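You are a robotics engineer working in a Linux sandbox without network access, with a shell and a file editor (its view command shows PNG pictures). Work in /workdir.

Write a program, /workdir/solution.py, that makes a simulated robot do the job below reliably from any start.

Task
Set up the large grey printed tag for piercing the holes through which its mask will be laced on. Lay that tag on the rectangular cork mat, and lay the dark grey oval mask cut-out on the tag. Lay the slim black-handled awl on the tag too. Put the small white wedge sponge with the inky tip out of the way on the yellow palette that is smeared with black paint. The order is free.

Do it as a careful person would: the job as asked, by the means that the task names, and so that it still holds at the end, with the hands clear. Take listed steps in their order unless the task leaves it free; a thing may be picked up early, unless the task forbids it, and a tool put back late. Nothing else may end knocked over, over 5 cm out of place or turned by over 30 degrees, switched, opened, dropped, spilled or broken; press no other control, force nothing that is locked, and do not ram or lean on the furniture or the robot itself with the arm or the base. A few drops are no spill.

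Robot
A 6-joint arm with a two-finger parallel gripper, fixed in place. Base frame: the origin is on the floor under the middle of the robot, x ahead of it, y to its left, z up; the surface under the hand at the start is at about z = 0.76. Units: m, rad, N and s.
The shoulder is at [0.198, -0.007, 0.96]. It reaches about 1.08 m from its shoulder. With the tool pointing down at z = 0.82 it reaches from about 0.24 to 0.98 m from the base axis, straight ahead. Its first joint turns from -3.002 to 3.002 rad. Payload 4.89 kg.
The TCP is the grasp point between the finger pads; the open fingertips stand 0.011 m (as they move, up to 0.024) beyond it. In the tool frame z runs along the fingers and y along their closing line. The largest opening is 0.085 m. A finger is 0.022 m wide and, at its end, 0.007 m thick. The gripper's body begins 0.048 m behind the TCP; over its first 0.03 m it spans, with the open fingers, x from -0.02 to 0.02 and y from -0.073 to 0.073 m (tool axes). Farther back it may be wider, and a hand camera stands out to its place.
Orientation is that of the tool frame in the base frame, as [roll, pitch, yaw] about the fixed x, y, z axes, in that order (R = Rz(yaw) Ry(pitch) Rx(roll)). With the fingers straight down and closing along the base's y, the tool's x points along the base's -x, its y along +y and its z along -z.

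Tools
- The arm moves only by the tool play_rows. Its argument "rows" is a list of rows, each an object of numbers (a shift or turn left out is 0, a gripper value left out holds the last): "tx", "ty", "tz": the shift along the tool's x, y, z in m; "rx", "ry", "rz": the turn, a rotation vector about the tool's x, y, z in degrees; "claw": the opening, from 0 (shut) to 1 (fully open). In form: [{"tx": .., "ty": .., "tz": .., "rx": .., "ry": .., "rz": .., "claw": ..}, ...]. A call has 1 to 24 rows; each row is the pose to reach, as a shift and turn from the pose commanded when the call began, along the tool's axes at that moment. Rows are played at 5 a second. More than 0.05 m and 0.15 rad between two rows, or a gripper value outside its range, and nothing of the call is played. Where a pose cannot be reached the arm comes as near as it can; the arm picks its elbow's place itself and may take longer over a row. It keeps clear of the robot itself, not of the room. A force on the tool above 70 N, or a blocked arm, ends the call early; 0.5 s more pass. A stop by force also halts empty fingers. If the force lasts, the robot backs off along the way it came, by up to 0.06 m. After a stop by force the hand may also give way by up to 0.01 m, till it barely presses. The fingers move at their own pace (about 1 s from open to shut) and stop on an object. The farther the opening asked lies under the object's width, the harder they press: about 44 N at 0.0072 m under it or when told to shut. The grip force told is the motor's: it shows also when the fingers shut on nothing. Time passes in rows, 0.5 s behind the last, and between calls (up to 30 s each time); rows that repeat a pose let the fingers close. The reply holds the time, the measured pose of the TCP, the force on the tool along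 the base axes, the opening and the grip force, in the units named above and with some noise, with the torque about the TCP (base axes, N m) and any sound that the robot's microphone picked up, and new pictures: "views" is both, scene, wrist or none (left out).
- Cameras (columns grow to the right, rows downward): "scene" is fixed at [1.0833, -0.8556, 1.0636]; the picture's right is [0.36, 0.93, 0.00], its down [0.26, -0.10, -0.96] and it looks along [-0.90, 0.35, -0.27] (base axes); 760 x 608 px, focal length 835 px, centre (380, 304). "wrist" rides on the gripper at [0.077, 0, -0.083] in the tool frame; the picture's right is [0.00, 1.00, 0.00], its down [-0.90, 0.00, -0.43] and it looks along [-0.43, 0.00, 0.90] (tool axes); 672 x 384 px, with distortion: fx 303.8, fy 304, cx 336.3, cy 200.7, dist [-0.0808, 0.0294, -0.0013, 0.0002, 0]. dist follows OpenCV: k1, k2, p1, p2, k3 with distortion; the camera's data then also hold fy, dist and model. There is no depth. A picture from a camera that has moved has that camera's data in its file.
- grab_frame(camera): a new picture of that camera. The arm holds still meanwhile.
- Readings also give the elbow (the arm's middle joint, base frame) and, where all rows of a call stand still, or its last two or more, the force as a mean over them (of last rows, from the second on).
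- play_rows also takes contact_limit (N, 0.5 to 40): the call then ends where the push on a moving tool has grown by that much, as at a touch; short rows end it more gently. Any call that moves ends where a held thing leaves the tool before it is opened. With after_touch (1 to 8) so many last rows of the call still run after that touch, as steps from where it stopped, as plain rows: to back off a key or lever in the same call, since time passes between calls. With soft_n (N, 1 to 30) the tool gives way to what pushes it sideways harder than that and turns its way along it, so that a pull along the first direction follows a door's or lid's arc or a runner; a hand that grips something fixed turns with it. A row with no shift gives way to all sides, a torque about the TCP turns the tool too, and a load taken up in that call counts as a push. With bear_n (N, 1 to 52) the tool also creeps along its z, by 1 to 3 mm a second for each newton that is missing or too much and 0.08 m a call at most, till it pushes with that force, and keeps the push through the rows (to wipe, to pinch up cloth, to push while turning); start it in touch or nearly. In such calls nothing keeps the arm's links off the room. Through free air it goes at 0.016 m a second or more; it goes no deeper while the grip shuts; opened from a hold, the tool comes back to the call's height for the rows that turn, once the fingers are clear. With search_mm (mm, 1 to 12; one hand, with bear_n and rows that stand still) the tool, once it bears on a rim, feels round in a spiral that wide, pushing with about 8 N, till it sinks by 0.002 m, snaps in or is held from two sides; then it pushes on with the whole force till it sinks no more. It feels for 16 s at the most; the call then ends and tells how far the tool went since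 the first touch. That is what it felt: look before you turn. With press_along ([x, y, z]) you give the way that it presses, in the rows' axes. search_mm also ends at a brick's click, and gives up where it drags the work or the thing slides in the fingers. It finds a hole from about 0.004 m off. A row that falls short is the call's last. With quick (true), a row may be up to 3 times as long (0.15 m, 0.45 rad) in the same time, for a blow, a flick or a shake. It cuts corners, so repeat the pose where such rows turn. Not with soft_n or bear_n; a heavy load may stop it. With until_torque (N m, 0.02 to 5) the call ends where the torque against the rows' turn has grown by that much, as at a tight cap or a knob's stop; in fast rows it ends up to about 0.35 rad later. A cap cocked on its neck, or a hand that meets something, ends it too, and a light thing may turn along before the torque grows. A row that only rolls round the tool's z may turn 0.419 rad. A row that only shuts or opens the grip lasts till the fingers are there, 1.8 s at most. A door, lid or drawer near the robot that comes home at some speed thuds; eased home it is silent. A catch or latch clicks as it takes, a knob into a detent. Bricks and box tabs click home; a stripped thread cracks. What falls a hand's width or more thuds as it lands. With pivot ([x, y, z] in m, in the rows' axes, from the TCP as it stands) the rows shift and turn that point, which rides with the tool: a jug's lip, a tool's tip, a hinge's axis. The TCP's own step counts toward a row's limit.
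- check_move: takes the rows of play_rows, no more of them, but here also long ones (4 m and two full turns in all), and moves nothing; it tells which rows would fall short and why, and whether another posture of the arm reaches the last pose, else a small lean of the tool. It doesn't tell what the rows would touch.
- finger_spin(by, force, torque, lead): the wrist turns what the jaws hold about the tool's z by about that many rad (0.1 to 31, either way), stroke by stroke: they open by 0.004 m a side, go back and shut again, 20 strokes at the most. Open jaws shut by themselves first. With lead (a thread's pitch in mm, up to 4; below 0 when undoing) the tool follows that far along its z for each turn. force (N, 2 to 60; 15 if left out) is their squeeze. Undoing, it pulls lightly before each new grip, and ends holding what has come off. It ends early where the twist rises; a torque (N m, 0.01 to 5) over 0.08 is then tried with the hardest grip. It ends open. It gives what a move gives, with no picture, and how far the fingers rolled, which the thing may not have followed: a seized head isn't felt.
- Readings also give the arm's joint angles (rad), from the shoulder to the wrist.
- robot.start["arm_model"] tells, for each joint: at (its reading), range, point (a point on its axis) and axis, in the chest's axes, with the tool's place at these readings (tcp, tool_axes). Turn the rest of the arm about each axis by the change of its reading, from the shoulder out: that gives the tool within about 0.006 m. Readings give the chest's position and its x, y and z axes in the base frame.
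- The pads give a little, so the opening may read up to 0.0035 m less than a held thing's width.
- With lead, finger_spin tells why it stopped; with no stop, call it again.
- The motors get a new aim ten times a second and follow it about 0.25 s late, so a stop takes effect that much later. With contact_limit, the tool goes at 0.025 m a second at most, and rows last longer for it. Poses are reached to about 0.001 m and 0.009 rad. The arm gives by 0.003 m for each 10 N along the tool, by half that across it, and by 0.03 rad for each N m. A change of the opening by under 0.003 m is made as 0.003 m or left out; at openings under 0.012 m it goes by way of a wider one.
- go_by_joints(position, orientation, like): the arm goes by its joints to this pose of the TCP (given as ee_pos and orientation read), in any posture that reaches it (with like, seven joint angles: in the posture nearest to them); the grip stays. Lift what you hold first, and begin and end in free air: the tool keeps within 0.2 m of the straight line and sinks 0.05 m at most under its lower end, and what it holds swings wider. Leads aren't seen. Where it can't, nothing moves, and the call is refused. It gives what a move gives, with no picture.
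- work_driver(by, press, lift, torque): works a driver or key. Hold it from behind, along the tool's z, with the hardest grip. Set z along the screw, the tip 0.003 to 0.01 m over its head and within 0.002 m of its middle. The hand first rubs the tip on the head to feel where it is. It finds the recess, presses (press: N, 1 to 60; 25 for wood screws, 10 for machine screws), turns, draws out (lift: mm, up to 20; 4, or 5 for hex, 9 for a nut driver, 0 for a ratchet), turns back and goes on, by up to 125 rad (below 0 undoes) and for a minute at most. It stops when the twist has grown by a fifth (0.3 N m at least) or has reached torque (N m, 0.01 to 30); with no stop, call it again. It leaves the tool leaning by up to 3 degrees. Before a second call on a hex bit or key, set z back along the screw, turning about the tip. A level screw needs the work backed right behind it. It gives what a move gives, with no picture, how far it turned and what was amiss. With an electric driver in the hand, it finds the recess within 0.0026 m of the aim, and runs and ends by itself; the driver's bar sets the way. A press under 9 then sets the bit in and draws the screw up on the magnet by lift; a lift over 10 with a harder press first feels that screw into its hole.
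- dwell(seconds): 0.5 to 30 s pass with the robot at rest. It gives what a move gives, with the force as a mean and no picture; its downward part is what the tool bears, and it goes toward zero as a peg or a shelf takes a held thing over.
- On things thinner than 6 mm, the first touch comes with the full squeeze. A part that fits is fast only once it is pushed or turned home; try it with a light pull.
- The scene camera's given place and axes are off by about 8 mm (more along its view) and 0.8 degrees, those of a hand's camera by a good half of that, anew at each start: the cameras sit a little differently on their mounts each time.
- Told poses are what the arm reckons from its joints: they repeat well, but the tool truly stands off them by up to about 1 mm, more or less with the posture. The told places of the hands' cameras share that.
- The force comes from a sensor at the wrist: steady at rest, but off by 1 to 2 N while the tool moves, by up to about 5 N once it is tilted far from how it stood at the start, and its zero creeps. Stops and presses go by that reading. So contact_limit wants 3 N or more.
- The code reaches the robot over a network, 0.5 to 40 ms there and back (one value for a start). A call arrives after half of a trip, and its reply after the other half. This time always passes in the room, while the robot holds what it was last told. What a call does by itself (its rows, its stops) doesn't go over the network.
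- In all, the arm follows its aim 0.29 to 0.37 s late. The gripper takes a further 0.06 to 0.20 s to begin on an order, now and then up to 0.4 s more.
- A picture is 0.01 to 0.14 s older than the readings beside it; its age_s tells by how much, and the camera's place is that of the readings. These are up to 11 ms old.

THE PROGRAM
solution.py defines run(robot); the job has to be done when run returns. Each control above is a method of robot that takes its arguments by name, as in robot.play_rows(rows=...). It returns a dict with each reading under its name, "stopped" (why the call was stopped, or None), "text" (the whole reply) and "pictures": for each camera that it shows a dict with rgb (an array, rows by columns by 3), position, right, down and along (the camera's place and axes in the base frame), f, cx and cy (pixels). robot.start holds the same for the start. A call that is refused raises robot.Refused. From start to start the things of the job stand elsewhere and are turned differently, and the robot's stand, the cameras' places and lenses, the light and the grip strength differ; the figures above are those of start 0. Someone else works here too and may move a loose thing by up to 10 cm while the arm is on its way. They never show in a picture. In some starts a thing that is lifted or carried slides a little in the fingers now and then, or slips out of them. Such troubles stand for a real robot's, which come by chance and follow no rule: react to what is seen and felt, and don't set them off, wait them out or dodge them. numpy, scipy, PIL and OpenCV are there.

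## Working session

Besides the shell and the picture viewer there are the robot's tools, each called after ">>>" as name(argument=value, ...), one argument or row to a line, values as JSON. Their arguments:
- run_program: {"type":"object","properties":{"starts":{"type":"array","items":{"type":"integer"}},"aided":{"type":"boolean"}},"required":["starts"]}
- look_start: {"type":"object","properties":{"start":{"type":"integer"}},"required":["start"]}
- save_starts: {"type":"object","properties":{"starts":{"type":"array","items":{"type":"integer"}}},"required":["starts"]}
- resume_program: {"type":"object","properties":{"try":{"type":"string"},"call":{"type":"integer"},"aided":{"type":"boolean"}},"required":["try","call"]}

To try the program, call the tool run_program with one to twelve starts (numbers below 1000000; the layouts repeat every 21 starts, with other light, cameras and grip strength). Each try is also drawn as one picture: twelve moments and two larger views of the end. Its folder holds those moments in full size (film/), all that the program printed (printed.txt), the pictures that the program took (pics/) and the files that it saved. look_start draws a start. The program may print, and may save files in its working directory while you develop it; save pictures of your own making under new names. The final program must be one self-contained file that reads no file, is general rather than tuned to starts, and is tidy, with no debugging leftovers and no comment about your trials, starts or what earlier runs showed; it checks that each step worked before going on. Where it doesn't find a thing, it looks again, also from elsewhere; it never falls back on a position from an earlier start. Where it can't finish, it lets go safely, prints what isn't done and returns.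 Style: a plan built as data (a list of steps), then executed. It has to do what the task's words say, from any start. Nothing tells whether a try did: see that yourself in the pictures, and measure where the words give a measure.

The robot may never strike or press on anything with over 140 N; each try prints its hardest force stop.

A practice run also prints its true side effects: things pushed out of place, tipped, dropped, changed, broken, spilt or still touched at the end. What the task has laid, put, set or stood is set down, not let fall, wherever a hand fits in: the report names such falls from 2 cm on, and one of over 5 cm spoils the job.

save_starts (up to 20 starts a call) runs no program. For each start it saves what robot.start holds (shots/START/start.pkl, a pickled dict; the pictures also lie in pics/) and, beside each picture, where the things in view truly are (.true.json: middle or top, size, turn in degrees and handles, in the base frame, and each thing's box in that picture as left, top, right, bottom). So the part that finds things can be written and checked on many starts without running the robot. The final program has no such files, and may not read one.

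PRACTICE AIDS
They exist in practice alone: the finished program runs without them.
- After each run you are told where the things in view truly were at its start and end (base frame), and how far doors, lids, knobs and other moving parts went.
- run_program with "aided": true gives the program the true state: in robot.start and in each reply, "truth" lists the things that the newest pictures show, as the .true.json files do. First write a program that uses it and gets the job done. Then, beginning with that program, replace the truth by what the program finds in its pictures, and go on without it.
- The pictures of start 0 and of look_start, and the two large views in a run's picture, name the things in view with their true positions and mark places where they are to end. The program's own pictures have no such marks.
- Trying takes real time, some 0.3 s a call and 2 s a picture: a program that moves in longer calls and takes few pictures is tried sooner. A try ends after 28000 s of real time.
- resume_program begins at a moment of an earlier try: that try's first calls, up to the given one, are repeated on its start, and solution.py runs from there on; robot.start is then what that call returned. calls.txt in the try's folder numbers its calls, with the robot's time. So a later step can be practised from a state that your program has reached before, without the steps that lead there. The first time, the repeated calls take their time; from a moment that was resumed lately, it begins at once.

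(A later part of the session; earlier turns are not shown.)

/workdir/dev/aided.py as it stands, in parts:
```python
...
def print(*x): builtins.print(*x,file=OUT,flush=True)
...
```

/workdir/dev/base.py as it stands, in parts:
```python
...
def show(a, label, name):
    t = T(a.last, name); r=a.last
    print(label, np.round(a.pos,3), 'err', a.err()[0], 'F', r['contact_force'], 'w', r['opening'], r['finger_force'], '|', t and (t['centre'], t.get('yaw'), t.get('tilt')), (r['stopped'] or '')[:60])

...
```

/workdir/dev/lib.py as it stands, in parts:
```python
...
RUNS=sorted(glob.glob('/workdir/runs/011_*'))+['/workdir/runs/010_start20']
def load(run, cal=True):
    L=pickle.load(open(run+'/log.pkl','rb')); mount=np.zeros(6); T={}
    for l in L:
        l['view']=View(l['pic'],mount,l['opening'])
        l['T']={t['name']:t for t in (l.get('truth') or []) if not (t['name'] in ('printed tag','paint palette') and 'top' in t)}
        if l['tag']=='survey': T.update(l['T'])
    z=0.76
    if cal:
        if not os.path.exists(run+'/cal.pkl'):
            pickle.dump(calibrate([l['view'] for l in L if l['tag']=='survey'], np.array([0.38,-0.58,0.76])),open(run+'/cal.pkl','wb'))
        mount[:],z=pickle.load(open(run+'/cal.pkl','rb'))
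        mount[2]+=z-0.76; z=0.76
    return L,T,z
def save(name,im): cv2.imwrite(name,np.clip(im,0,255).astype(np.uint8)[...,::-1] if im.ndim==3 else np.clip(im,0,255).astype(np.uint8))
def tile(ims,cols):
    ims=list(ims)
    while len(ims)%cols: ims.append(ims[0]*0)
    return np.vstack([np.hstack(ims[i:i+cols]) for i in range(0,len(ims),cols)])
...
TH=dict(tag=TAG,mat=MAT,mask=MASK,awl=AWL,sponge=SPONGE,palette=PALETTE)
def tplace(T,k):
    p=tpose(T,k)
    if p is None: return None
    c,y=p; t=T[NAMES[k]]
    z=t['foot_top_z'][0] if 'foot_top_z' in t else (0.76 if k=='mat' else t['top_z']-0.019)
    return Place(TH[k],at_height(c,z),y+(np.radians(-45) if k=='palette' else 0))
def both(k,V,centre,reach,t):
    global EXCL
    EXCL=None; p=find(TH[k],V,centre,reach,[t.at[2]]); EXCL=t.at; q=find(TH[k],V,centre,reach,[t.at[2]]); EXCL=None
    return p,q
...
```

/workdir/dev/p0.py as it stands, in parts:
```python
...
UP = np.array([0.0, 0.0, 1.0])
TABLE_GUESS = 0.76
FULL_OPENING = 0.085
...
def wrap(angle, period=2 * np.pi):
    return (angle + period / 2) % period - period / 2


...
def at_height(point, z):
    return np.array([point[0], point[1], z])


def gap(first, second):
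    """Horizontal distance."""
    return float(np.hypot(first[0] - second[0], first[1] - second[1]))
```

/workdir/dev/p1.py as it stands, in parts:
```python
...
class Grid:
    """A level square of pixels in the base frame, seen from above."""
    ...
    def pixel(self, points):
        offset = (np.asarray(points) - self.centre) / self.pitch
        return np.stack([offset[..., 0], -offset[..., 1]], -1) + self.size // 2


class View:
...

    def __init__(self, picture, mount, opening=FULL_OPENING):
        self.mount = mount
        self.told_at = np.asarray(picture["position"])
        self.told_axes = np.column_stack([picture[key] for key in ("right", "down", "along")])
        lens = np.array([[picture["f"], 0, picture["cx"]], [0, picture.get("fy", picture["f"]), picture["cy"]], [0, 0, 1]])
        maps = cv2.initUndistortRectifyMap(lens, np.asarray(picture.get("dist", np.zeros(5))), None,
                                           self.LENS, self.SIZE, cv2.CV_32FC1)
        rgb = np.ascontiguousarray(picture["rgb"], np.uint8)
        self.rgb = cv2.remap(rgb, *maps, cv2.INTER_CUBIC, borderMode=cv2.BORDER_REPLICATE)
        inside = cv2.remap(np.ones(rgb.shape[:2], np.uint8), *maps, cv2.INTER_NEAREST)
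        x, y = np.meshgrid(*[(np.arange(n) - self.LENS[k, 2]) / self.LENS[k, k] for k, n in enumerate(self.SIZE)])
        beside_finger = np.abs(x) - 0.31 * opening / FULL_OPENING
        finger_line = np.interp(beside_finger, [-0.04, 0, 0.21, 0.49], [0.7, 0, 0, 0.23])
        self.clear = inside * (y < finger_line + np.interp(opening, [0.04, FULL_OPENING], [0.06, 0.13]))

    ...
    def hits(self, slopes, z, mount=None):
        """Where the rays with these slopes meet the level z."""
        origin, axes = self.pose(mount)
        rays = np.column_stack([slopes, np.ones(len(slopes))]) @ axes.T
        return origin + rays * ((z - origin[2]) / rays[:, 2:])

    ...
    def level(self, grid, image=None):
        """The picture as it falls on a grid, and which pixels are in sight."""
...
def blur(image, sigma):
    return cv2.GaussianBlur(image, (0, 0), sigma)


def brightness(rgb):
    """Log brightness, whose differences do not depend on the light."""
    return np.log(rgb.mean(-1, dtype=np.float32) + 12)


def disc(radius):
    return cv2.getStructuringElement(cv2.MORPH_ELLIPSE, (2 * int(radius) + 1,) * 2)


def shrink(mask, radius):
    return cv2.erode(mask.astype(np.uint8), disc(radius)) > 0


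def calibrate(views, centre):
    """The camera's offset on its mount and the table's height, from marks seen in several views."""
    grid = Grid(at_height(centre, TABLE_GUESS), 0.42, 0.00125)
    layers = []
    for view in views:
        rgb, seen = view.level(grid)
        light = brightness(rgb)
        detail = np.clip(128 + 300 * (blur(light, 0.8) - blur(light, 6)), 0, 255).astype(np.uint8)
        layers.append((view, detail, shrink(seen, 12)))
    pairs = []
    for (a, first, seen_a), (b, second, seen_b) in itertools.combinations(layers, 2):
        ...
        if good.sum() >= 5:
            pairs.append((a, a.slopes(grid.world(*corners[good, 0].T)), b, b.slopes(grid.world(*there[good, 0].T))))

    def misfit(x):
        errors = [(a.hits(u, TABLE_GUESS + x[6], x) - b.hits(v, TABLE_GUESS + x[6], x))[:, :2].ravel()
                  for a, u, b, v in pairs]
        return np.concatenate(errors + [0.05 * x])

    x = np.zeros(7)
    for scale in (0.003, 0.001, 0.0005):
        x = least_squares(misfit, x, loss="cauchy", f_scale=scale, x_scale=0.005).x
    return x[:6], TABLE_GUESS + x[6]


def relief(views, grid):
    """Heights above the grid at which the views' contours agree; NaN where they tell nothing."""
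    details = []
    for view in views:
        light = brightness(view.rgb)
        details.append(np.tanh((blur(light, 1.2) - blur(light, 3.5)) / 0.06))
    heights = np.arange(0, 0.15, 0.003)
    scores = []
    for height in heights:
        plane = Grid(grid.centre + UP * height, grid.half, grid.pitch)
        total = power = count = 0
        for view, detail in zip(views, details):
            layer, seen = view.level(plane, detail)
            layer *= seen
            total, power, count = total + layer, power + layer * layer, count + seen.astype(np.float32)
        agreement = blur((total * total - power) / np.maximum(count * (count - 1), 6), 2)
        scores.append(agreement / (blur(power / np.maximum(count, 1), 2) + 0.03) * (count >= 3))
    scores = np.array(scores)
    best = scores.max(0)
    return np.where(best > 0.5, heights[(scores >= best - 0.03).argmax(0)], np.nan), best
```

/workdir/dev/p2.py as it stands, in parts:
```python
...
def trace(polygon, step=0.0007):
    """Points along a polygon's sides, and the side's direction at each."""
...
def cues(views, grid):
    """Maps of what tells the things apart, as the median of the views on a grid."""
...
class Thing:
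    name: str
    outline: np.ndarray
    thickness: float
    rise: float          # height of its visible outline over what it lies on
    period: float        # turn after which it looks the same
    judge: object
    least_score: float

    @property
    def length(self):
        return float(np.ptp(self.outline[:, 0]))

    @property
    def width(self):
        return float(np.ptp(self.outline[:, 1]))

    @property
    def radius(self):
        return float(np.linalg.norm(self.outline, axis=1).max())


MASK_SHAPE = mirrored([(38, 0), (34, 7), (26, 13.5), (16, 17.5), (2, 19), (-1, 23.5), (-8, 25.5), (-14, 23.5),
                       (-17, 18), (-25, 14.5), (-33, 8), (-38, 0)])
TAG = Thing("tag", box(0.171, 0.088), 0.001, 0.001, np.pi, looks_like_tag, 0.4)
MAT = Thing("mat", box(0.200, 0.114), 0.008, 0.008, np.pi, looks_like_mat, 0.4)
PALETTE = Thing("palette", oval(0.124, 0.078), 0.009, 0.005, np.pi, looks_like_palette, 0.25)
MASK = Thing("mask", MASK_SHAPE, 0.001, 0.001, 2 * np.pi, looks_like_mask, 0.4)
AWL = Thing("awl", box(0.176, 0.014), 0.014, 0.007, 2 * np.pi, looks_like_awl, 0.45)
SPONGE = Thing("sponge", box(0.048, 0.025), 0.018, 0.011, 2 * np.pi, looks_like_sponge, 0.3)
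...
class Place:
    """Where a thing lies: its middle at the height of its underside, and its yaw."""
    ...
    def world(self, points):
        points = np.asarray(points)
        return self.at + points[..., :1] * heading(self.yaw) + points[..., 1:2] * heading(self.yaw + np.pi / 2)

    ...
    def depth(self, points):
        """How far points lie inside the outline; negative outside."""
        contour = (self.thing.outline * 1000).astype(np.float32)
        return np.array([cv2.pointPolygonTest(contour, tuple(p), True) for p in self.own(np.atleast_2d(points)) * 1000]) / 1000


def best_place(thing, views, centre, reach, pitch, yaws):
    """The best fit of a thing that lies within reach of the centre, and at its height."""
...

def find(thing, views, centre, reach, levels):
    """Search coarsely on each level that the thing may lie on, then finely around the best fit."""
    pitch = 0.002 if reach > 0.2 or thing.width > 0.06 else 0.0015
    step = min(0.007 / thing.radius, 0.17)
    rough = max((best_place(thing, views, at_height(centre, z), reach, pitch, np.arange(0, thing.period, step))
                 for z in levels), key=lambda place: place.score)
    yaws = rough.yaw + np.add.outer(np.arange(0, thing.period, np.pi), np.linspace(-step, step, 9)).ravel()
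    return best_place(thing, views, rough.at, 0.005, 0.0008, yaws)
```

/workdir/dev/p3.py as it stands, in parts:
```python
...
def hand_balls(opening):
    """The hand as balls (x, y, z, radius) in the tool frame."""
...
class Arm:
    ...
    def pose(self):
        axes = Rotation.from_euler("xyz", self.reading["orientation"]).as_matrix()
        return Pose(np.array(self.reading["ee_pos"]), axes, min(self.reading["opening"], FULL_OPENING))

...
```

>>> run_program(
  starts=[4,6,9,15,16],
  aided=true,
)

```text
start 4: the program ran to its end; ended at 57 s after 36 calls; force stops 0; side effects: none; picture: runs/014_start4/film.png
truly, at the start (base frame, m): printed tag middle [0.42, -0.517, 0.761], turned -137.0 degrees; cork piercing mat top [0.665, -0.615, 0.768], turned -135.0 degrees; mask cut-out middle [0.424, -0.665, 0.804], turned -135.0 degrees; awl middle [0.151, -0.5, 0.767], turned -118.0 degrees; wedge sponge middle [0.23, -0.588, 0.767]; paint palette middle [0.3, -0.761, 0.765], turned -135.0 degrees; painted sheet middle [0.537, -0.284, 0.76], its own corners [[0.517, -0.165, 0.76], [0.418, -0.264, 0.76], [0.558, -0.404, 0.761], [0.657, -0.305, 0.76]], 100% lying open; leaf stencil middle [0.52, -0.366, 0.761], its own corners [[0.53, -0.233, 0.761], [0.413, -0.285, 0.761], [0.509, -0.499, 0.76], [0.626, -0.447, 0.761]], 100% lying open; small glue bottle middle [0.639, -0.368, 0.768], turned -66.0 degrees; shallow paint pot middle [0.645, -0.405, 0.768], turned -135.0 degrees; lid middle [0.648, -0.454, 0.818], turned 15.0 degrees; brick stencil middle [0.598, -0.444, 0.76], its own corners [[0.597, -0.37, 0.76], [0.546, -0.391, 0.76], [0.598, -0.519, 0.76], [0.649, -0.498, 0.76]], 100% lying open; gel plate middle [0.735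, -0.212, 0.766], turned -135.0 degrees; medium jar middle [0.648, -0.454, 0.79], turned 15.0 degrees; rubber stamp middle [0.778, -0.071, 0.799], turned -45.0 degrees; glue stick middle [0.849, -0.141, 0.803], turned -135.0 degrees
truly, at the end (base frame, m): printed tag middle [0.42, -0.517, 0.761], turned -137.0 degrees; cork piercing mat top [0.665, -0.615, 0.768], turned -135.0 degrees; mask cut-out middle [0.424, -0.665, 0.804], turned -135.0 degrees; awl middle [0.151, -0.5, 0.767], turned -118.0 degrees; wedge sponge middle [0.23, -0.588, 0.767]; paint palette middle [0.3, -0.761, 0.765], turned -135.0 degrees; thread spool middle [0.424, -0.665, 0.782], turned -135.0 degrees; punch lever middle [0.549, -0.733, 0.826], turned to -0.0 degrees (shut 0.0, open 24.0); punch pin middle [0.514, -0.698, 0.787], slid to -0.0 (shut 0.0, open 0.006); lever punch middle [0.543, -0.727, 0.782], turned -135.0 degrees; short eyelash yarn middle [0.327, -0.628, 0.761]; cord offcut middle [0.339, -0.701, 0.761]; long eyelash yarn middle [0.338, -0.733, 0.761]; cork piercing mat middle [0.665, -0.615, 0.764], turned -135.0 degrees; lid middle [0.648, -0.454, 0.818], turned 15.0 degrees; coffee mug middle [0.222, -0.712, 0.81], turned -127.0 degrees
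truly, parts that move: rubber roller turns from 0 (shut) to 360 (open) degrees: -0 at the start, -0 to -0 on the way, -0 at the end; punch pin slides from 0 (shut) to 6 (open) mm: -0 at the start, -0 to -0 on the way, -0 at the end; punch lever turns from 0 (shut) to 24 (open) degrees: -0 at the start, -0 to -0 on the way, -0 at the end

start 6: the program ran to its end; ended at 52 s after 35 calls; force stops 0; side effects: none; picture: runs/014_start6/film.png
truly, at the start (base frame, m): printed tag middle [0.455, -0.482, 0.761], turned -137.0 degrees; cork piercing mat top [0.7, -0.58, 0.768], turned -135.0 degrees; mask cut-out middle [0.46, -0.629, 0.804], turned -135.0 degrees; awl middle [0.196, -0.468, 0.767], turned 33.0 degrees; wedge sponge middle [0.265, -0.553, 0.767]; paint palette middle [0.336, -0.725, 0.765], turned -135.0 degrees; leaf stencil middle [0.555, -0.331, 0.761], its own corners [[0.565, -0.197, 0.761], [0.448, -0.25, 0.761], [0.545, -0.464, 0.76], [0.661, -0.412, 0.761]], 100% lying open; short eyelash yarn middle [0.362, -0.593, 0.761]; thread spool middle [0.46, -0.629, 0.782], turned -135.0 degrees; painted sheet middle [0.573, -0.249, 0.76], its own corners [[0.552, -0.129, 0.76], [0.453, -0.228, 0.76], [0.593, -0.368, 0.761], [0.692, -0.269, 0.76]], 100% lying open; brick stencil middle [0.633, -0.409, 0.76], its own corners [[0.633, -0.335, 0.76], [0.582, -0.355, 0.76], [0.633, -0.483, 0.76], [0.684, -0.463, 0.76]], 100% lying open; lid middle [0.683, -0.419, 0.818], turned 15.0 degrees; coffee mug middle [0.258, -0.677, 0.81], turned -127.0 degrees; elastic offcut middle [0.642, -0.332, 0.761]; cord offcut middle [0.374, -0.666, 0.761]; medium jar middle [0.683, -0.419, 0.79], turned 15.0 degrees
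truly, at the end (base frame, m): printed tag middle [0.455, -0.482, 0.761], turned -137.0 degrees; cork piercing mat top [0.7, -0.58, 0.768], turned -135.0 degrees; mask cut-out middle [0.46, -0.629, 0.804], turned -135.0 degrees; awl middle [0.196, -0.468, 0.767], turned 33.0 degrees; wedge sponge middle [0.265, -0.553, 0.767]; paint palette middle [0.336, -0.725, 0.765], turned -135.0 degrees; thread spool middle [0.46, -0.629, 0.782], turned -135.0 degrees; punch lever middle [0.585, -0.698, 0.826], turned to -0.0 degrees (shut 0.0, open 24.0); lever punch middle [0.579, -0.691, 0.782], turned -135.0 degrees; short eyelash yarn middle [0.362, -0.593, 0.761]; cord offcut middle [0.374, -0.666, 0.761]; long eyelash yarn middle [0.373, -0.697, 0.761]; cork piercing mat middle [0.7, -0.58, 0.764], turned -135.0 degrees; lid middle [0.683, -0.419, 0.818], turned 15.0 degrees; coffee mug middle [0.258, -0.677, 0.81], turned -127.0 degrees; brick stencil middle [0.633, -0.409, 0.76], its own corners [[0.633, -0.335, 0.76], [0.582, -0.355, 0.76], [0.633, -0.483, 0.76], [0.684, -0.463, 0.76]], 100% lying open
truly, parts that move: rubber roller turns from 0 (shut) to 360 (open) degrees: -0 at the start, -0 to -0 on the way, -0 at the end; punch lever turns from 0 (shut) to 24 (open) degrees: -0 at the start, -0 to -0 on the way, -0 at the end; punch pin slides from 0 (shut) to 6 (open) mm: -0 at the start, -0 to -0 on the way, -0 at the end

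start 9: the program ran to its end; ended at 56 s after 35 calls; force stops 0; side effects: none; picture: runs/014_start9/film.png
truly, at the start (base frame, m): printed tag middle [0.526, -0.482, 0.761], turned -137.0 degrees; cork piercing mat top [0.771, -0.58, 0.768], turned -135.0 degrees; mask cut-out middle [0.53, -0.629, 0.804], turned -135.0 degrees; awl middle [0.361, -0.45, 0.767], turned 112.0 degrees; wedge sponge middle [0.336, -0.553, 0.767]; paint palette middle [0.406, -0.725, 0.765], turned -135.0 degrees; painted sheet middle [0.644, -0.249, 0.76], its own corners [[0.623, -0.129, 0.76], [0.524, -0.228, 0.76], [0.664, -0.368, 0.761], [0.763, -0.269, 0.76]], 100% lying open; leaf stencil middle [0.626, -0.331, 0.761], its own corners [[0.636, -0.197, 0.761], [0.519, -0.25, 0.761], [0.615, -0.464, 0.76], [0.732, -0.412, 0.761]], 100% lying open; elastic offcut middle [0.713, -0.331, 0.761]; small glue bottle middle [0.745, -0.332, 0.768], turned -66.0 degrees; gel plate middle [0.841, -0.177, 0.766], turned -135.0 degrees; shallow paint pot middle [0.751, -0.37, 0.768], turned -135.0 degrees; lid middle [0.754, -0.419, 0.818], turned 15.0 degrees; brick stencil middle [0.704, -0.409, 0.76], its own corners [[0.704, -0.335, 0.76], [0.653, -0.355, 0.76], [0.704, -0.483, 0.76], [0.755, -0.463, 0.76]], 100% lying open; rubber stamp middle [0.884, -0.035, 0.799], turned -45.0 degrees
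truly, at the end (base frame, m): printed tag middle [0.526, -0.482, 0.761], turned -137.0 degrees; cork piercing mat top [0.771, -0.58, 0.768], turned -135.0 degrees; mask cut-out middle [0.53, -0.629, 0.804], turned -135.0 degrees; awl middle [0.361, -0.45, 0.767], turned 112.0 degrees; wedge sponge middle [0.336, -0.553, 0.767]; paint palette middle [0.406, -0.725, 0.765], turned -135.0 degrees; thread spool middle [0.53, -0.629, 0.782], turned -135.0 degrees; punch lever middle [0.656, -0.698, 0.826], turned to -0.0 degrees (shut 0.0, open 24.0); punch pin middle [0.62, -0.662, 0.787], slid to -0.0 (shut 0.0, open 0.006); lever punch middle [0.649, -0.691, 0.782], turned -135.0 degrees; short eyelash yarn middle [0.433, -0.593, 0.761]; cord offcut middle [0.445, -0.666, 0.761]; long eyelash yarn middle [0.444, -0.697, 0.761]; cork piercing mat middle [0.771, -0.58, 0.764], turned -135.0 degrees; lid middle [0.754, -0.419, 0.818], turned 15.0 degrees; coffee mug middle [0.329, -0.677, 0.81], turned -127.0 degrees
truly, parts that move: rubber roller turns from 0 (shut) to 360 (open) degrees: -0 at the start, -0 to -0 on the way, -0 at the end; punch pin slides from 0 (shut) to 6 (open) mm: -0 at the start, -0 to -0 on the way, -0 at the end; punch lever turns from 0 (shut) to 24 (open) degrees: -0 at the start, -0 to -0 on the way, -0 at the end

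start 15: the program ran to its end; ended at 56 s after 36 calls; force stops 0; side effects: none; picture: runs/014_start15/film.png
truly, at the start (base frame, m): printed tag middle [0.491, -0.588, 0.761], turned -137.0 degrees; cork piercing mat top [0.736, -0.686, 0.768], turned -135.0 degrees; mask cut-out middle [0.495, -0.735, 0.804], turned -135.0 degrees; awl middle [0.19, -0.608, 0.767], turned -157.0 degrees; wedge sponge middle [0.301, -0.659, 0.767]; paint palette middle [0.371, -0.832, 0.765], turned -135.0 degrees; painted sheet middle [0.608, -0.355, 0.76], its own corners [[0.588, -0.235, 0.76], [0.489, -0.334, 0.76], [0.629, -0.474, 0.761], [0.728, -0.375, 0.76]], 100% lying open; leaf stencil middle [0.59, -0.437, 0.761], its own corners [[0.6, -0.303, 0.761], [0.484, -0.356, 0.761], [0.58, -0.57, 0.76], [0.697, -0.518, 0.761]], 100% lying open; elastic offcut middle [0.678, -0.438, 0.761]; small glue bottle middle [0.709, -0.438, 0.768], turned -66.0 degrees
truly, at the end (base frame, m): printed tag middle [0.491, -0.588, 0.761], turned -137.0 degrees; cork piercing mat top [0.736, -0.686, 0.768], turned -135.0 degrees; mask cut-out middle [0.495, -0.735, 0.804], turned -135.0 degrees; awl middle [0.19, -0.608, 0.767], turned -157.0 degrees; wedge sponge middle [0.301, -0.659, 0.767]; paint palette middle [0.371, -0.832, 0.765], turned -135.0 degrees; thread spool middle [0.495, -0.735, 0.782], turned -135.0 degrees; punch lever middle [0.62, -0.804, 0.826], turned to -0.0 degrees (shut 0.0, open 24.0); punch pin middle [0.585, -0.769, 0.787], slid to -0.0 (shut 0.0, open 0.006); lever punch middle [0.614, -0.797, 0.782], turned -135.0 degrees; short eyelash yarn middle [0.398, -0.699, 0.761]; cord offcut middle [0.41, -0.772, 0.761]; long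 eyelash yarn middle [0.408, -0.803, 0.761]; cork piercing mat middle [0.736, -0.686, 0.764], turned -135.0 degrees; lid middle [0.718, -0.525, 0.818], turned 15.0 degrees; coffee mug middle [0.293, -0.783, 0.81], turned -127.0 degrees
truly, parts that move: rubber roller turns from 0 (shut) to 360 (open) degrees: -0 at the start, -0 to -0 on the way, -0 at the end; punch pin slides from 0 (shut) to 6 (open) mm: -0 at the start, -0 to -0 on the way, -0 at the end; punch lever turns from 0 (shut) to 24 (open) degrees: -0 at the start, -0 to -0 on the way, -0 at the end

start 16: the program ran to its end; ended at 53 s after 35 calls; force stops 0; side effects: none; picture: runs/014_start16/film.png
truly, at the start (base frame, m): printed tag middle [0.491, -0.446, 0.761], turned -137.0 degrees; cork piercing mat top [0.735, -0.544, 0.768], turned -135.0 degrees; mask cut-out middle [0.495, -0.594, 0.804], turned -135.0 degrees; awl middle [0.207, -0.419, 0.767], turned -146.0 degrees; wedge sponge middle [0.301, -0.517, 0.767]; paint palette middle [0.371, -0.69, 0.765], turned -135.0 degrees; ink roller middle [0.112, -0.576, 0.77], turned -135.0 degrees; rubber roller middle [0.144, -0.608, 0.777], turned to -0.0 degrees (shut 0.0, open 360.0); computer mouse middle [0.177, -0.69, 0.773], turned -135.0 degrees; coffee mug middle [0.293, -0.641, 0.81], turned -127.0 degrees; plastic cup middle [0.253, -0.75, 0.797], turned -135.0 degrees; plastic spatula middle [0.309, -0.695, 0.764], turned -135.0 degrees; marker pen middle [0.041, -0.832, 0.769], turned 35.0 degrees; rinse jar middle [0.316, -0.788, 0.813], turned -135.0 degrees; cup of creamer middle [0.17, -0.863, 0.788], turned -135.0 degrees; short eyelash yarn middle [0.398, -0.557, 0.761]
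truly, at the end (base frame, m): printed tag middle [0.491, -0.446, 0.761], turned -137.0 degrees; cork piercing mat top [0.735, -0.544, 0.768], turned -135.0 degrees; mask cut-out middle [0.495, -0.594, 0.804], turned -135.0 degrees; awl middle [0.207, -0.419, 0.767], turned -146.0 degrees; wedge sponge middle [0.301, -0.517, 0.767]; paint palette middle [0.371, -0.69, 0.765], turned -135.0 degrees; thread spool middle [0.495, -0.594, 0.782], turned -135.0 degrees; punch lever middle [0.62, -0.662, 0.826], turned to -0.0 degrees (shut 0.0, open 24.0); punch pin middle [0.585, -0.627, 0.787], slid to -0.0 (shut 0.0, open 0.006); lever punch middle [0.614, -0.656, 0.782], turned -135.0 degrees; short eyelash yarn middle [0.398, -0.557, 0.761]; cord offcut middle [0.41, -0.63, 0.761]; long eyelash yarn middle [0.408, -0.662, 0.761]; cork piercing mat middle [0.735, -0.544, 0.764], turned -135.0 degrees; lid middle [0.718, -0.383, 0.818], turned 15.0 degrees; coffee mug middle [0.293, -0.641, 0.81], turned -127.0 degrees
truly, parts that move: rubber roller turns from 0 (shut) to 360 (open) degrees: -0 at the start, -0 to -0 on the way, -0 at the end; punch pin slides from 0 (shut) to 6 (open) mm: -0 at the start, -0 to -0 on the way, -0 at the end; punch lever turns from 0 (shut) to 24 (open) degrees: -0 at the start, -0 to -0 on the way, -0 at the end
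```

```bash
cd /workdir && cat >> dev/lib.py <<'E'
RUNS2=sorted(glob.glob('/workdir/runs/014_*'))
E
python3 - <<'E'
s=open('/workdir/dev/p1.py').read()
a=s.index('def relief(')
s=s[:a]+'''def relief(views, grid):
    """Heights above the grid at which the views' contours agree; zero where they tell nothing."""
    details = []
    for view in views:
        logs = np.log(view.rgb + np.float32(12))
        tones = np.dstack([logs.mean(2), 1.5 * (logs[..., 0] - logs[..., 1])])
        details.append(np.tanh((blur(tones, 1.3) - blur(tones, 3.5)) / 0.04))
    heights = np.arange(0, 0.15, 0.003)
    scores = []
    for height in heights:
        plane = Grid(grid.centre + UP * height, grid.half, grid.pitch)
        total = power = count = 0
        for view, detail in zip(views, details):
            layer, seen = view.level(plane, detail)
            layer *= seen[..., None]
            total, power, count = total + layer, power + layer * layer, count + seen.astype(np.float32)
        agreement = blur((total * total - power).sum(2) / np.maximum(count * (count - 1), 6), 2)
        score = agreement / (blur(power.sum(2) / np.maximum(count, 1), 2) + 0.05)
        scores.append(score - K1 / np.sqrt(np.maximum(count * (count - 1), 1)))
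    scores = np.array(scores)
    best = scores.max(0)
    return np.where(best > K2, heights[(scores >= best - 0.03).argmax(0)], 0), best
'''
open('/workdir/dev/p1.py','w').write(s)
E
cat > /tmp/t.py <<'E'
exec(open('/workdir/dev/lib.py').read())
ims=[]
for run in RUNS2[:4]:
    L,T,z=load(run); V=[l['view'] for l in L if l['tag']=='survey']; print(L[0]['view'].mount, pickle.load(open(run+'/cal.pkl','rb'))[1])
    g=Grid(np.r_[T['mask cut-out']['centre'][:2],z]+[0,0.08,0],0.4,0.002)
    for VV,K1,K2 in ((V,0.5,0.25),([l['view'] for l in L],0.5,0.25)):
        t=time.time(); H,b=relief(VV,g)
        c=cv2.applyColorMap((H/0.15*255).astype(np.uint8),cv2.COLORMAP_TURBO)[...,::-1].copy(); c[b<=K2]=0
        for n,r in (('rinse jar',.042),('coffee mug',.01),('punch lever',.01)):
            if n in T: cv2.circle(c,tuple(int(x) for x in g.pixel(np.array(T[n]['centre']))),int(r/.002),(255,255,255))
        ims.append(c)
save('/tmp/s.png',tile(ims[::2]+ims[1::2],4))
E
python3 /tmp/t.py 2>&1 | grep -v Warn
```

```text
[ 0.00027229  0.00090887  0.00770266 -0.00313985 -0.00051233 -0.00517701] 0.7612515679279143
[ 0.00237668  0.00293015 -0.00059376  0.00340737  0.00602486 -0.01055824] 0.7783023416965767
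[ 0.0010134   0.00044736  0.00278725 -0.00569346 -0.00026074  0.00245188] 0.7624401747924923
[-0.00233165 -0.00123513  0.01688669 -0.00241307  0.00689171  0.00089791] 0.7459631354846697
```

View /tmp/s.png

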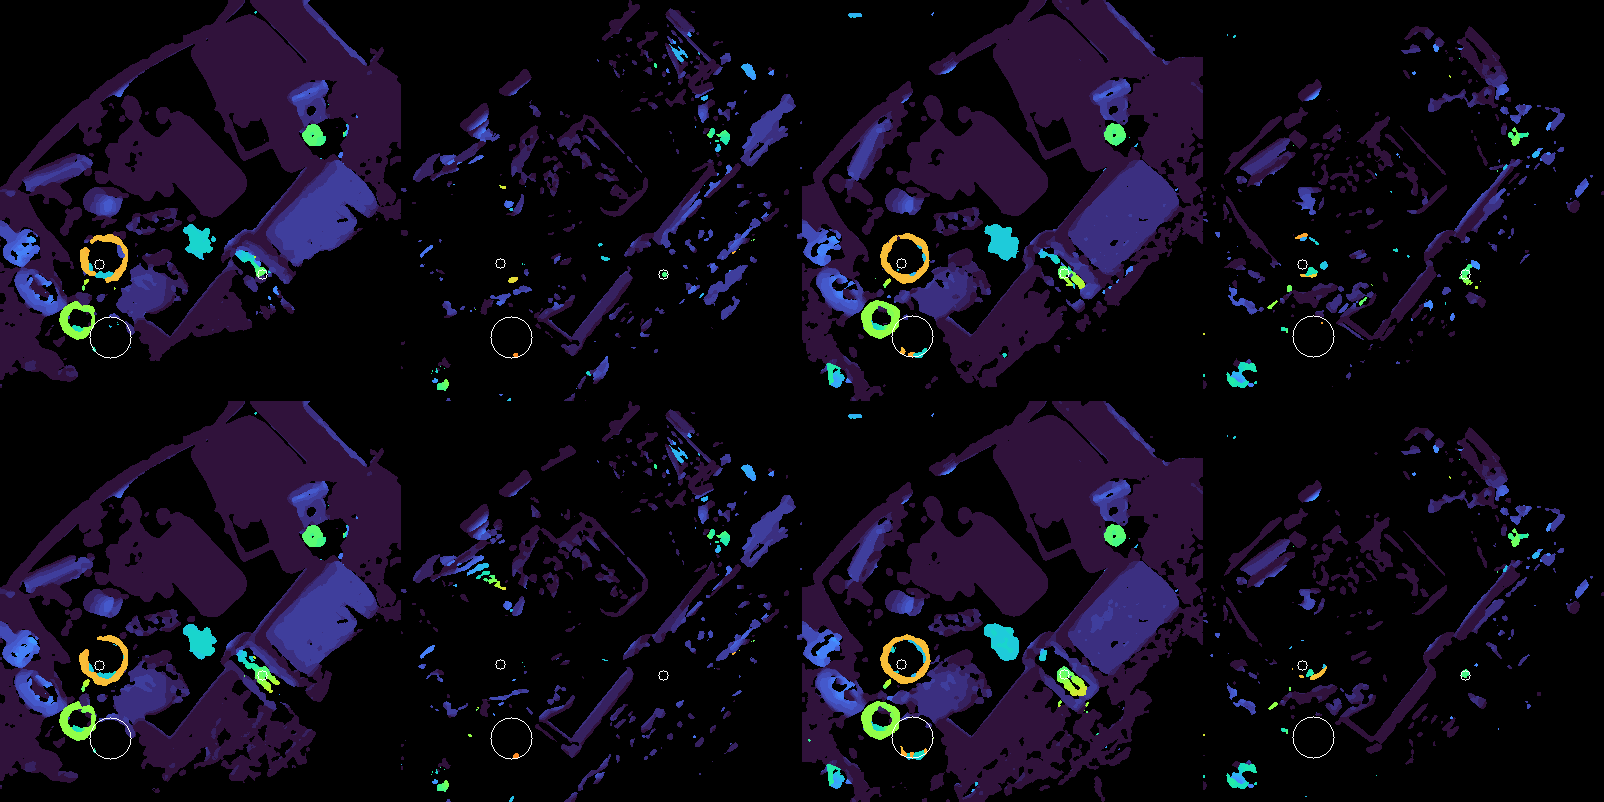

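```bash
cd /workdir && python3 - <<'E'
s=open('/workdir/dev/p1.py').read()
s=s.replace('''"""The camera's offset on its mount and the table's height, from marks seen in several views."""
    grid = Grid(at_height(centre, TABLE_GUESS), 0.42, 0.00125)''','''"""The camera's offset on its mount, from marks on the table around the centre that several views show."""
    grid = Grid(centre, 0.42, 0.00125)''')
s=s.replace('''        errors = [(a.hits(u, TABLE_GUESS + x[6], x) - b.hits(v, TABLE_GUESS + x[6], x))[:, :2].ravel()
                  for a, u, b, v in pairs]
''','''        errors = [(a.hits(u, centre[2], x) - b.hits(v, centre[2], x))[:, :2].ravel() for a, u, b, v in pairs]
''').replace("x = np.zeros(7)","x = np.zeros(6)").replace("    return x[:6], TABLE_GUESS + x[6]\n","    return x\n")
open('/workdir/dev/p1.py','w').write(s)
s=open('/workdir/dev/lib.py').read()
s=s.replace("mount[:],z=pickle","mount[:]=pickle").replace("        mount[2]+=z-0.76; z=0.76\n","")
open('/workdir/dev/lib.py','w').write(s)
E
rm runs/*/cal.pkl; cat > /tmp/t.py <<'E'
exec(open('/workdir/dev/lib.py').read())
ims=[]
for run in RUNS2[:4]:
    L,T,z=load(run); V=[l['view'] for l in L if l['tag']=='survey']; print(np.round(L[0]['view'].mount,4))
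    g=Grid(np.r_[T['mask cut-out']['centre'][:2],z]+[0,0.08,0],0.4,0.002)
    for VV,K1,K2 in ((V,0.5,0.22),(V,0.7,0.12)):
        t=time.time(); H,b=relief(VV,g)
        c=cv2.applyColorMap((H/0.15*255).astype(np.uint8),cv2.COLORMAP_TURBO)[...,::-1].copy(); c[b<=K2]=0
        for n,r in (('rinse jar',.042),):
            if n in T: cv2.circle(c,tuple(int(x) for x in g.pixel(np.array(T[n]['centre']))),int(r/.002),(99,99,99))
        ims.append(c)
save('/tmp/s.png',tile(ims[::2]+ims[1::2],4))
E
python3 /tmp/t.py 2>&1 | grep -v Warn
```

```text
[ 0.0003  0.0006  0.0077 -0.0031 -0.0005 -0.0052]
[ 0.0024 -0.001  -0.001   0.0033  0.006  -0.0106]
[ 0.001  -0.0001  0.0027 -0.0057 -0.0002  0.0024]
[-0.0022  0.0017  0.0172 -0.0027  0.0067  0.0009]
```

View /tmp/s.png

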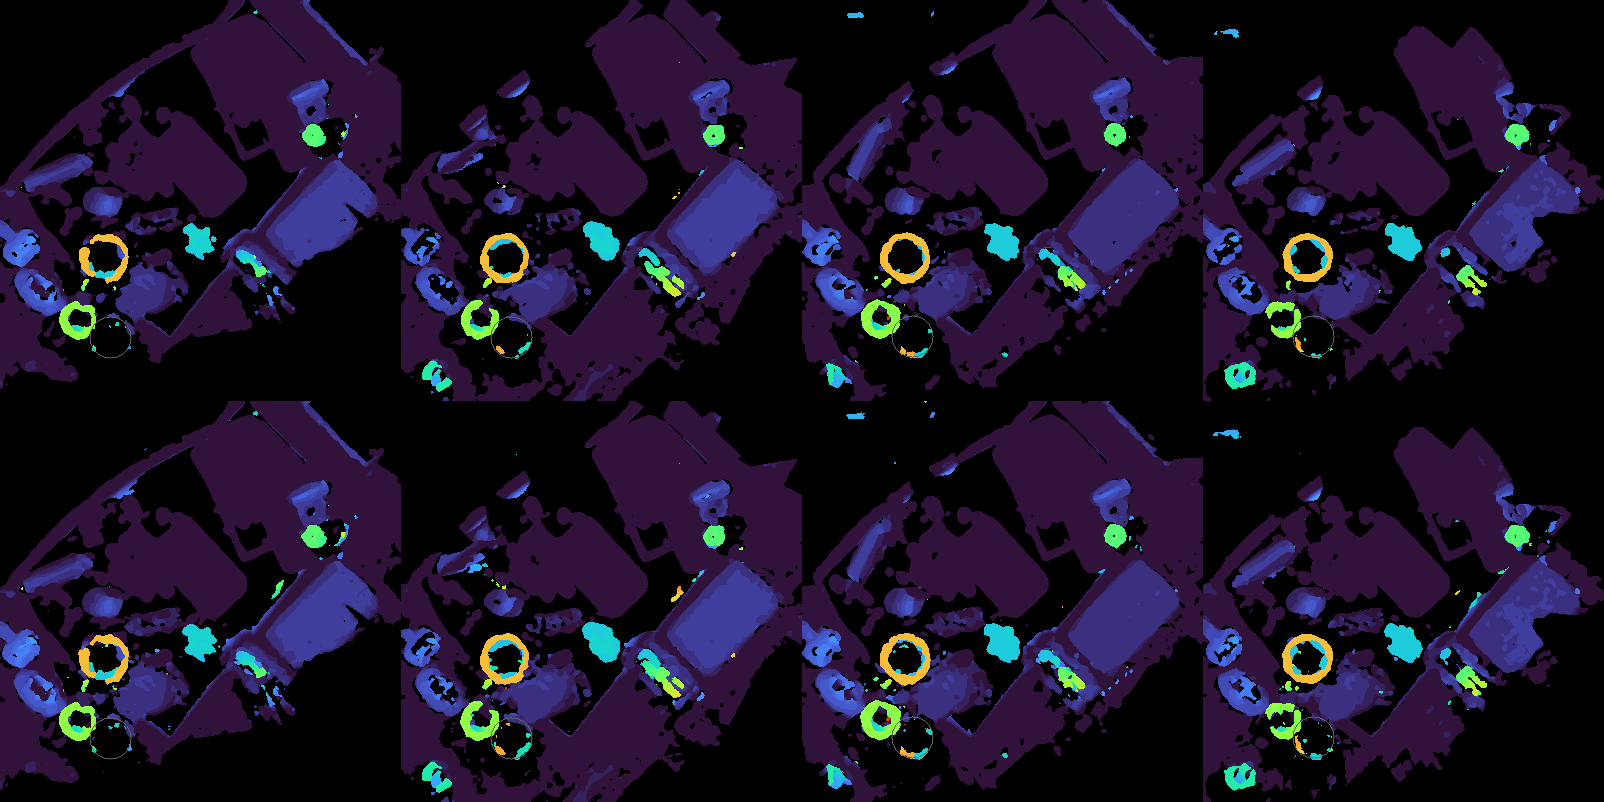

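```bash
cd /workdir && cat > /tmp/t.py <<'E'
exec(open('/workdir/dev/lib.py').read())
import warnings; warnings.simplefilter('ignore')
ims=[];cs=[]
for run in RUNS2[:4]:
    L,T,z=load(run); V=[l['view'] for l in L if l['tag']=='survey']
    g=Grid(np.r_[T['mask cut-out']['centre'][:2],z]+[0,0.08,0],0.4,0.002)
    lay=[v.level(g) for v in V]; st=np.array([np.where(s[...,None],r,np.nan) for r,s in lay]); n=sum(s*1 for r,s in lay)
    m=np.nan_to_num(np.nanmedian(st,0)).astype(np.uint8).copy()
    for v in V: cv2.circle(m,tuple(int(x) for x in g.pixel(v.pose()[0])),3,(0,255,0),-1)
    ims.append(m); cs.append(np.repeat(n[...,None]*25,3,2)); print(run[-8:])
save('/tmp/s.png',tile(ims+cs,4))
E
python3 /tmp/t.py 2>&1 | grep -v Warn
```

```text
_start15
_start16
4_start4
4_start6
```

View /tmp/s.png

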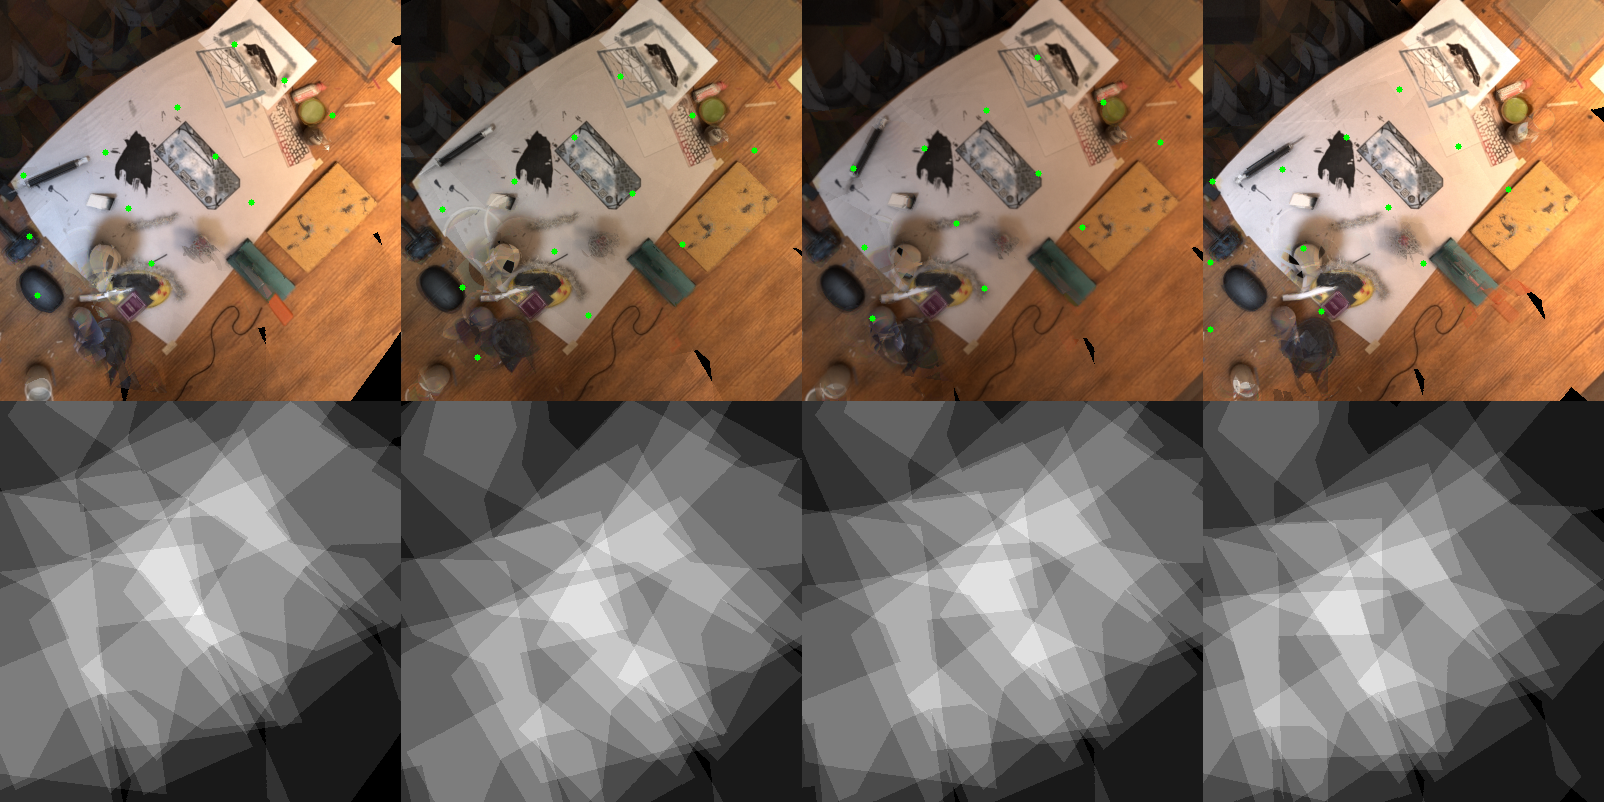

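```bash
cd /workdir && python3 - <<'E'
s=open('/workdir/dev/p1.py').read()
s=s.replace("K1 /","0.5 /").replace("""    best = scores.max(0)
    return np.where(best > K2, heights[(scores >= best - 0.03).argmax(0)], 0), best
""","""    best = scores.max(0)
    found = np.where(best > 0.24, heights[(scores >= best - 0.03).argmax(0)], 0)
    patches = ndimage.label(found > 0.013)[0]
    return found * (np.bincount(patches.ravel())[patches] >= 14)
""")
s=s.replace("def __init__(self, picture, mount, opening=FULL_OPENING):","def __init__(self, picture, mount, opening):")
s+='''

def likeness(views, region, grid):
    """Correlation of two views inside a polygon on the grid; None if they share too little of it."""
    inside = np.zeros((grid.size, grid.size), np.uint8)
    cv2.fillPoly(inside, [np.rint(grid.pixel(region)).astype(np.int32)], 1)
    inside = cv2.dilate(inside, disc(0.005 / grid.pitch)) > 0
    layers = [view.level(grid) for view in views]
    shared = inside & shrink(layers[0][1] & layers[1][1], 0.006 / grid.pitch)
    if shared.sum() < 0.2 * inside.sum():
        return None
    lights = [brightness(rgb) for rgb, _ in layers]
    details = [(blur(light, 1) - blur(light, 4))[shared] for light in lights]
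    return float(np.corrcoef(details)[0, 1])
'''
open('/workdir/dev/p1.py','w').write(s)
s=open('/workdir/dev/p2.py').read()
s=s.replace('''    @property
    def outline(self):
        return self.world(self.thing.outline)
''','''    @property
    def outline(self):
        return self.world(self.thing.outline)

    @property
    def top(self):
        return self.at[2] + self.thing.thickness

    def filled(self, step=0.008):
        """Points all over the underside."""
        rim = trace(self.thing.outline, step)[0]
        return self.world(np.vstack([rim * scale for scale in np.arange(1, 0, -2 * step / self.thing.width)]))

    def moved(self, shift):
        return Place(self.thing, self.at + shift, self.yaw, self.score)
''')
s=s.replace('''def find(thing, views, centre, reach, levels):
    """Search coarsely on each level that the thing may lie on, then finely around the best fit."""''','''def find(thing, views, centre, reach):
    """Search coarsely around the centre and at its height, then finely around the best fit."""''')
s=s.replace('''    rough = max((best_place(thing, views, at_height(centre, z), reach, pitch, np.arange(0, thing.period, step))
                 for z in levels), key=lambda place: place.score)
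''','''    rough = best_place(thing, views, centre, reach, pitch, np.arange(0, thing.period, step))
''')
open('/workdir/dev/p2.py','w').write(s)
s=open('/workdir/dev/lib.py').read()
s=s.replace("find(TH[k],V,centre,reach,[t.at[2]])","find(TH[k],V,at_height(centre,t.at[2]),reach)")
open('/workdir/dev/lib.py','w').write(s)
E
cat > dev/p4.py <<'E'

# ------------------------------------------------------------------- bench

class Bench:
    """The table's top and edge, what stands on it, and where the job's things were last seen."""

    def __init__(self, views, centre):
        self.table = centre[2]
        self.grid = Grid(centre, 0.46, 0.002)
        self.places = {}
        maps = cues(views, self.grid)
        white = np.percentile(maps["light"][maps["seen"] > 0], 90)
        dark = cv2.morphologyEx((blur(maps["light"], 1) < white - 1.0).astype(np.uint8), cv2.MORPH_OPEN, disc(15))
        patches = ndimage.label(dark)[0]
        floor = patches == 1 + np.bincount(patches.ravel())[1:].argmax()
        self.insets = (ndimage.distance_transform_edt(~floor) - ndimage.distance_transform_edt(floor)) * self.grid.pitch
        self.heights = relief(views, self.grid) * (self.insets > 0.012)
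        self.marks = maps["busy"] * (self.insets > 0.015) * (1 - 0.8 * blur(maps["dark"], 3))
        self.gather()

    def gather(self):
        """The tops of what stands on the table, as points."""
        tops = cv2.dilate(self.heights, np.ones((2, 2)))[::2, ::2]
        rows, cols = np.nonzero(tops > 0.013)
        self.clutter = self.grid.world(2 * cols - 0.5, 2 * rows - 0.5) + UP * tops[rows, cols, None]

    def read(self, layer, points):
        col, row = np.moveaxis(self.grid.pixel(points), -1, 0)
        return ndimage.map_coordinates(layer, [np.atleast_1d(row), np.atleast_1d(col)], order=1, mode="nearest")

    def inset(self, points):
        """How far points lie inside the table's edge; negative beyond it."""
        return self.read(self.insets, points)

    def take_out(self, place):
        """Remove a thing of the job from the maps; what holds it up stays under its middle."""
        stencil = np.zeros(self.heights.shape, np.uint8)
        cv2.fillPoly(stencil, [np.rint(self.grid.pixel(place.outline)).astype(np.int32)], 1)
        covered = cv2.dilate(stencil, disc(7)) > 0
        self.heights[covered & (self.heights < place.top - self.table + 0.015)] = 0
        self.marks[covered] = 0
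        if self.is_raised(place):
            middle = np.rint(self.grid.pixel(place.at)).astype(int)
            cv2.circle(self.heights, tuple(map(int, middle)), 7, place.at[2] - self.table, -1)
        self.gather()

    def is_raised(self, place):
        return place.at[2] > self.table + 0.02

    def level(self, thing, point):
        """The height of what a thing lies on at that point."""
        under = {TAG: [MAT], MASK: [TAG, MAT], AWL: [TAG, MAT], SPONGE: [PALETTE, TAG, MAT]}.get(thing, [])
        supports = [self.places[other] for other in under if other in self.places]
        return max([self.table] + [place.top for place in supports if place.depth(point)[0] > 0])

    def obstacles(self, *ignored):
        loose = [place.filled() + UP * thing.thickness for thing, place in self.places.items()
                 if thing not in ignored and place.top > self.table + 0.012]
        return np.vstack([self.clutter] + loose)

    def over_table(self, balls):
        """The least room between the balls and the table."""
        return float(np.min(np.hypot(np.maximum(balls[:, 2] - self.table, 0),
                                     np.maximum(-self.inset(balls[:, :3]), 0)) - balls[:, 3]))

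    def raised_spots(self):
        """Middles of level patches above the table."""
        for height in np.arange(0.012, 0.1, 0.003):
            patches, count = ndimage.label(np.abs(self.heights - height) < 0.002)
            for index in np.nonzero(np.bincount(patches.ravel())[1:] > 60)[0] + 1:
                row, col = ndimage.center_of_mass(patches == index)
                yield self.grid.world(col, row) + UP * height

    def search(self, thing, views):
        """The best fit of a thing anywhere on the table."""
        fits = [find(thing, views, self.grid.centre, 0.38)]
        if thing is MASK:
            fits += [find(thing, views, spot, 0.03) for spot in self.raised_spots()]
        return max(fits, key=lambda place: place.score)


def room(balls, tops):
    """The least room between balls and upright pins with these tops; 5 cm at the most."""
    low, high = (balls[:, :3] - balls[:, 3:] - 0.05).min(0), (balls[:, :3] + balls[:, 3:] + 0.05).max(0)
    tops = tops[np.all(tops > low, 1) & np.all(tops[:, :2] < high[:2], 1)]
    if not len(tops):
        return 0.05
    offsets = balls[:, None, :3] - tops
    offsets[..., 2] = np.maximum(offsets[..., 2], 0)
    return float(min(0.05, (np.linalg.norm(offsets, axis=2).min(1) - balls[:, 3]).min()))


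def balls_at(pose, load=None):
    """The hand's balls, and those of what it holds, in the base frame."""
    balls = hand_balls(pose.opening) if load is None else np.vstack([hand_balls(pose.opening), load])
    return np.column_stack([pose.world(balls[:, :3]), balls[:, 3]])
E
cat > /tmp/t.py <<'E'
exec(open('/workdir/dev/lib.py').read())
cv2.setNumThreads(1)
ims=[]
for run in (RUNS2+RUNS[:1]+RUNS[5:7])[int(sys.argv[1])::2]:
    L,T,z=load(run); V=[l['view'] for l in L if l['tag']=='survey']; t0=time.time()
    b=Bench(V,np.r_[T['mask cut-out']['centre'][:2],z]+[-0.04,0.1,0]); o=[]
    for k,th in TH.items():
        t=tplace(T,k); p=b.search(th,V); b.take_out(p); b.places[th]=p
        o.append('%s %.2f %.0fmm %.0f°'%(k,p.score,gap(p.at,t.at)*1000,np.degrees(wrap(p.yaw-t.yaw,th.period))))
    print(run[-7:],' | '.join(o),round(b.places[MASK].at[2],3),round(time.time()-t0),flush=True)
    im=np.dstack([b.marks*200,(b.insets>0)*50,np.clip(b.heights*3000,0,255)*(b.heights>0.013)]); ims.append(im)
save('/tmp/s%s.png'%sys.argv[1],tile(ims,4))
E
(python3 /tmp/t.py 0 > /tmp/a0 2>&1 & python3 /tmp/t.py 1 > /tmp/a1 2>&1; wait); cat /tmp/a0 /tmp/a1; python3 -c "
import cv2,numpy as np; cv2.imwrite('/tmp/s.png',cv2.resize(np.vstack([cv2.imread('/tmp/s%d.png'%i) for i in (0,1)]),None,fx=.8,fy=.8,interpolation=cv2.INTER_AREA))"
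```

```text
start15 tag 0.87 0mm 0° | mat 0.92 0mm 0° | mask 0.61 4mm 2° | awl 0.76 1mm 0° | sponge 0.57 5mm -4° | palette 0.42 4mm 0° 0.802 44
_start4 tag 0.84 1mm 0° | mat 0.91 1mm 0° | mask 0.64 2mm 2° | awl 0.81 2mm -1° | sponge 0.60 4mm 3° | palette 0.47 3mm -2° 0.802 45
_start9 tag 0.86 1mm 0° | mat 0.89 1mm 0° | mask 0.59 3mm 2° | awl 0.81 0mm 0° | sponge 0.62 4mm -3° | palette 0.46 5mm -2° 0.802 47
_start6 tag 0.86 2mm 0° | mat 0.91 2mm 0° | mask 0.60 3mm 2° | awl 0.73 1mm 1° | sponge 0.64 1mm -1° | palette 0.46 6mm -4° 0.802 43
start16 tag 0.86 1mm 0° | mat 0.93 2mm 0° | mask 0.65 1mm 2° | awl 0.63 1mm -0° | sponge 0.52 5mm 4° | palette 0.68 1mm 0° 0.805 43
_start6 tag 0.87 1mm 0° | mat 0.94 2mm 0° | mask 0.60 2mm 2° | awl 0.84 1mm 1° | sponge 0.60 3mm 2° | palette 0.52 4mm 0° 0.802 44
_start1 tag 0.86 0mm 0° | mat 0.91 1mm 0° | mask 0.59 3mm 2° | awl 0.69 1mm -1° | sponge 0.61 8mm -1° | palette 0.47 4mm -2° 0.802 40
_start7 tag 0.86 1mm 0° | mat 0.92 1mm 0° | mask 0.61 2mm 4° | awl 0.86 1mm -0° | sponge 0.61 3mm -1° | palette 0.37 3mm 6° 0.802 44
```

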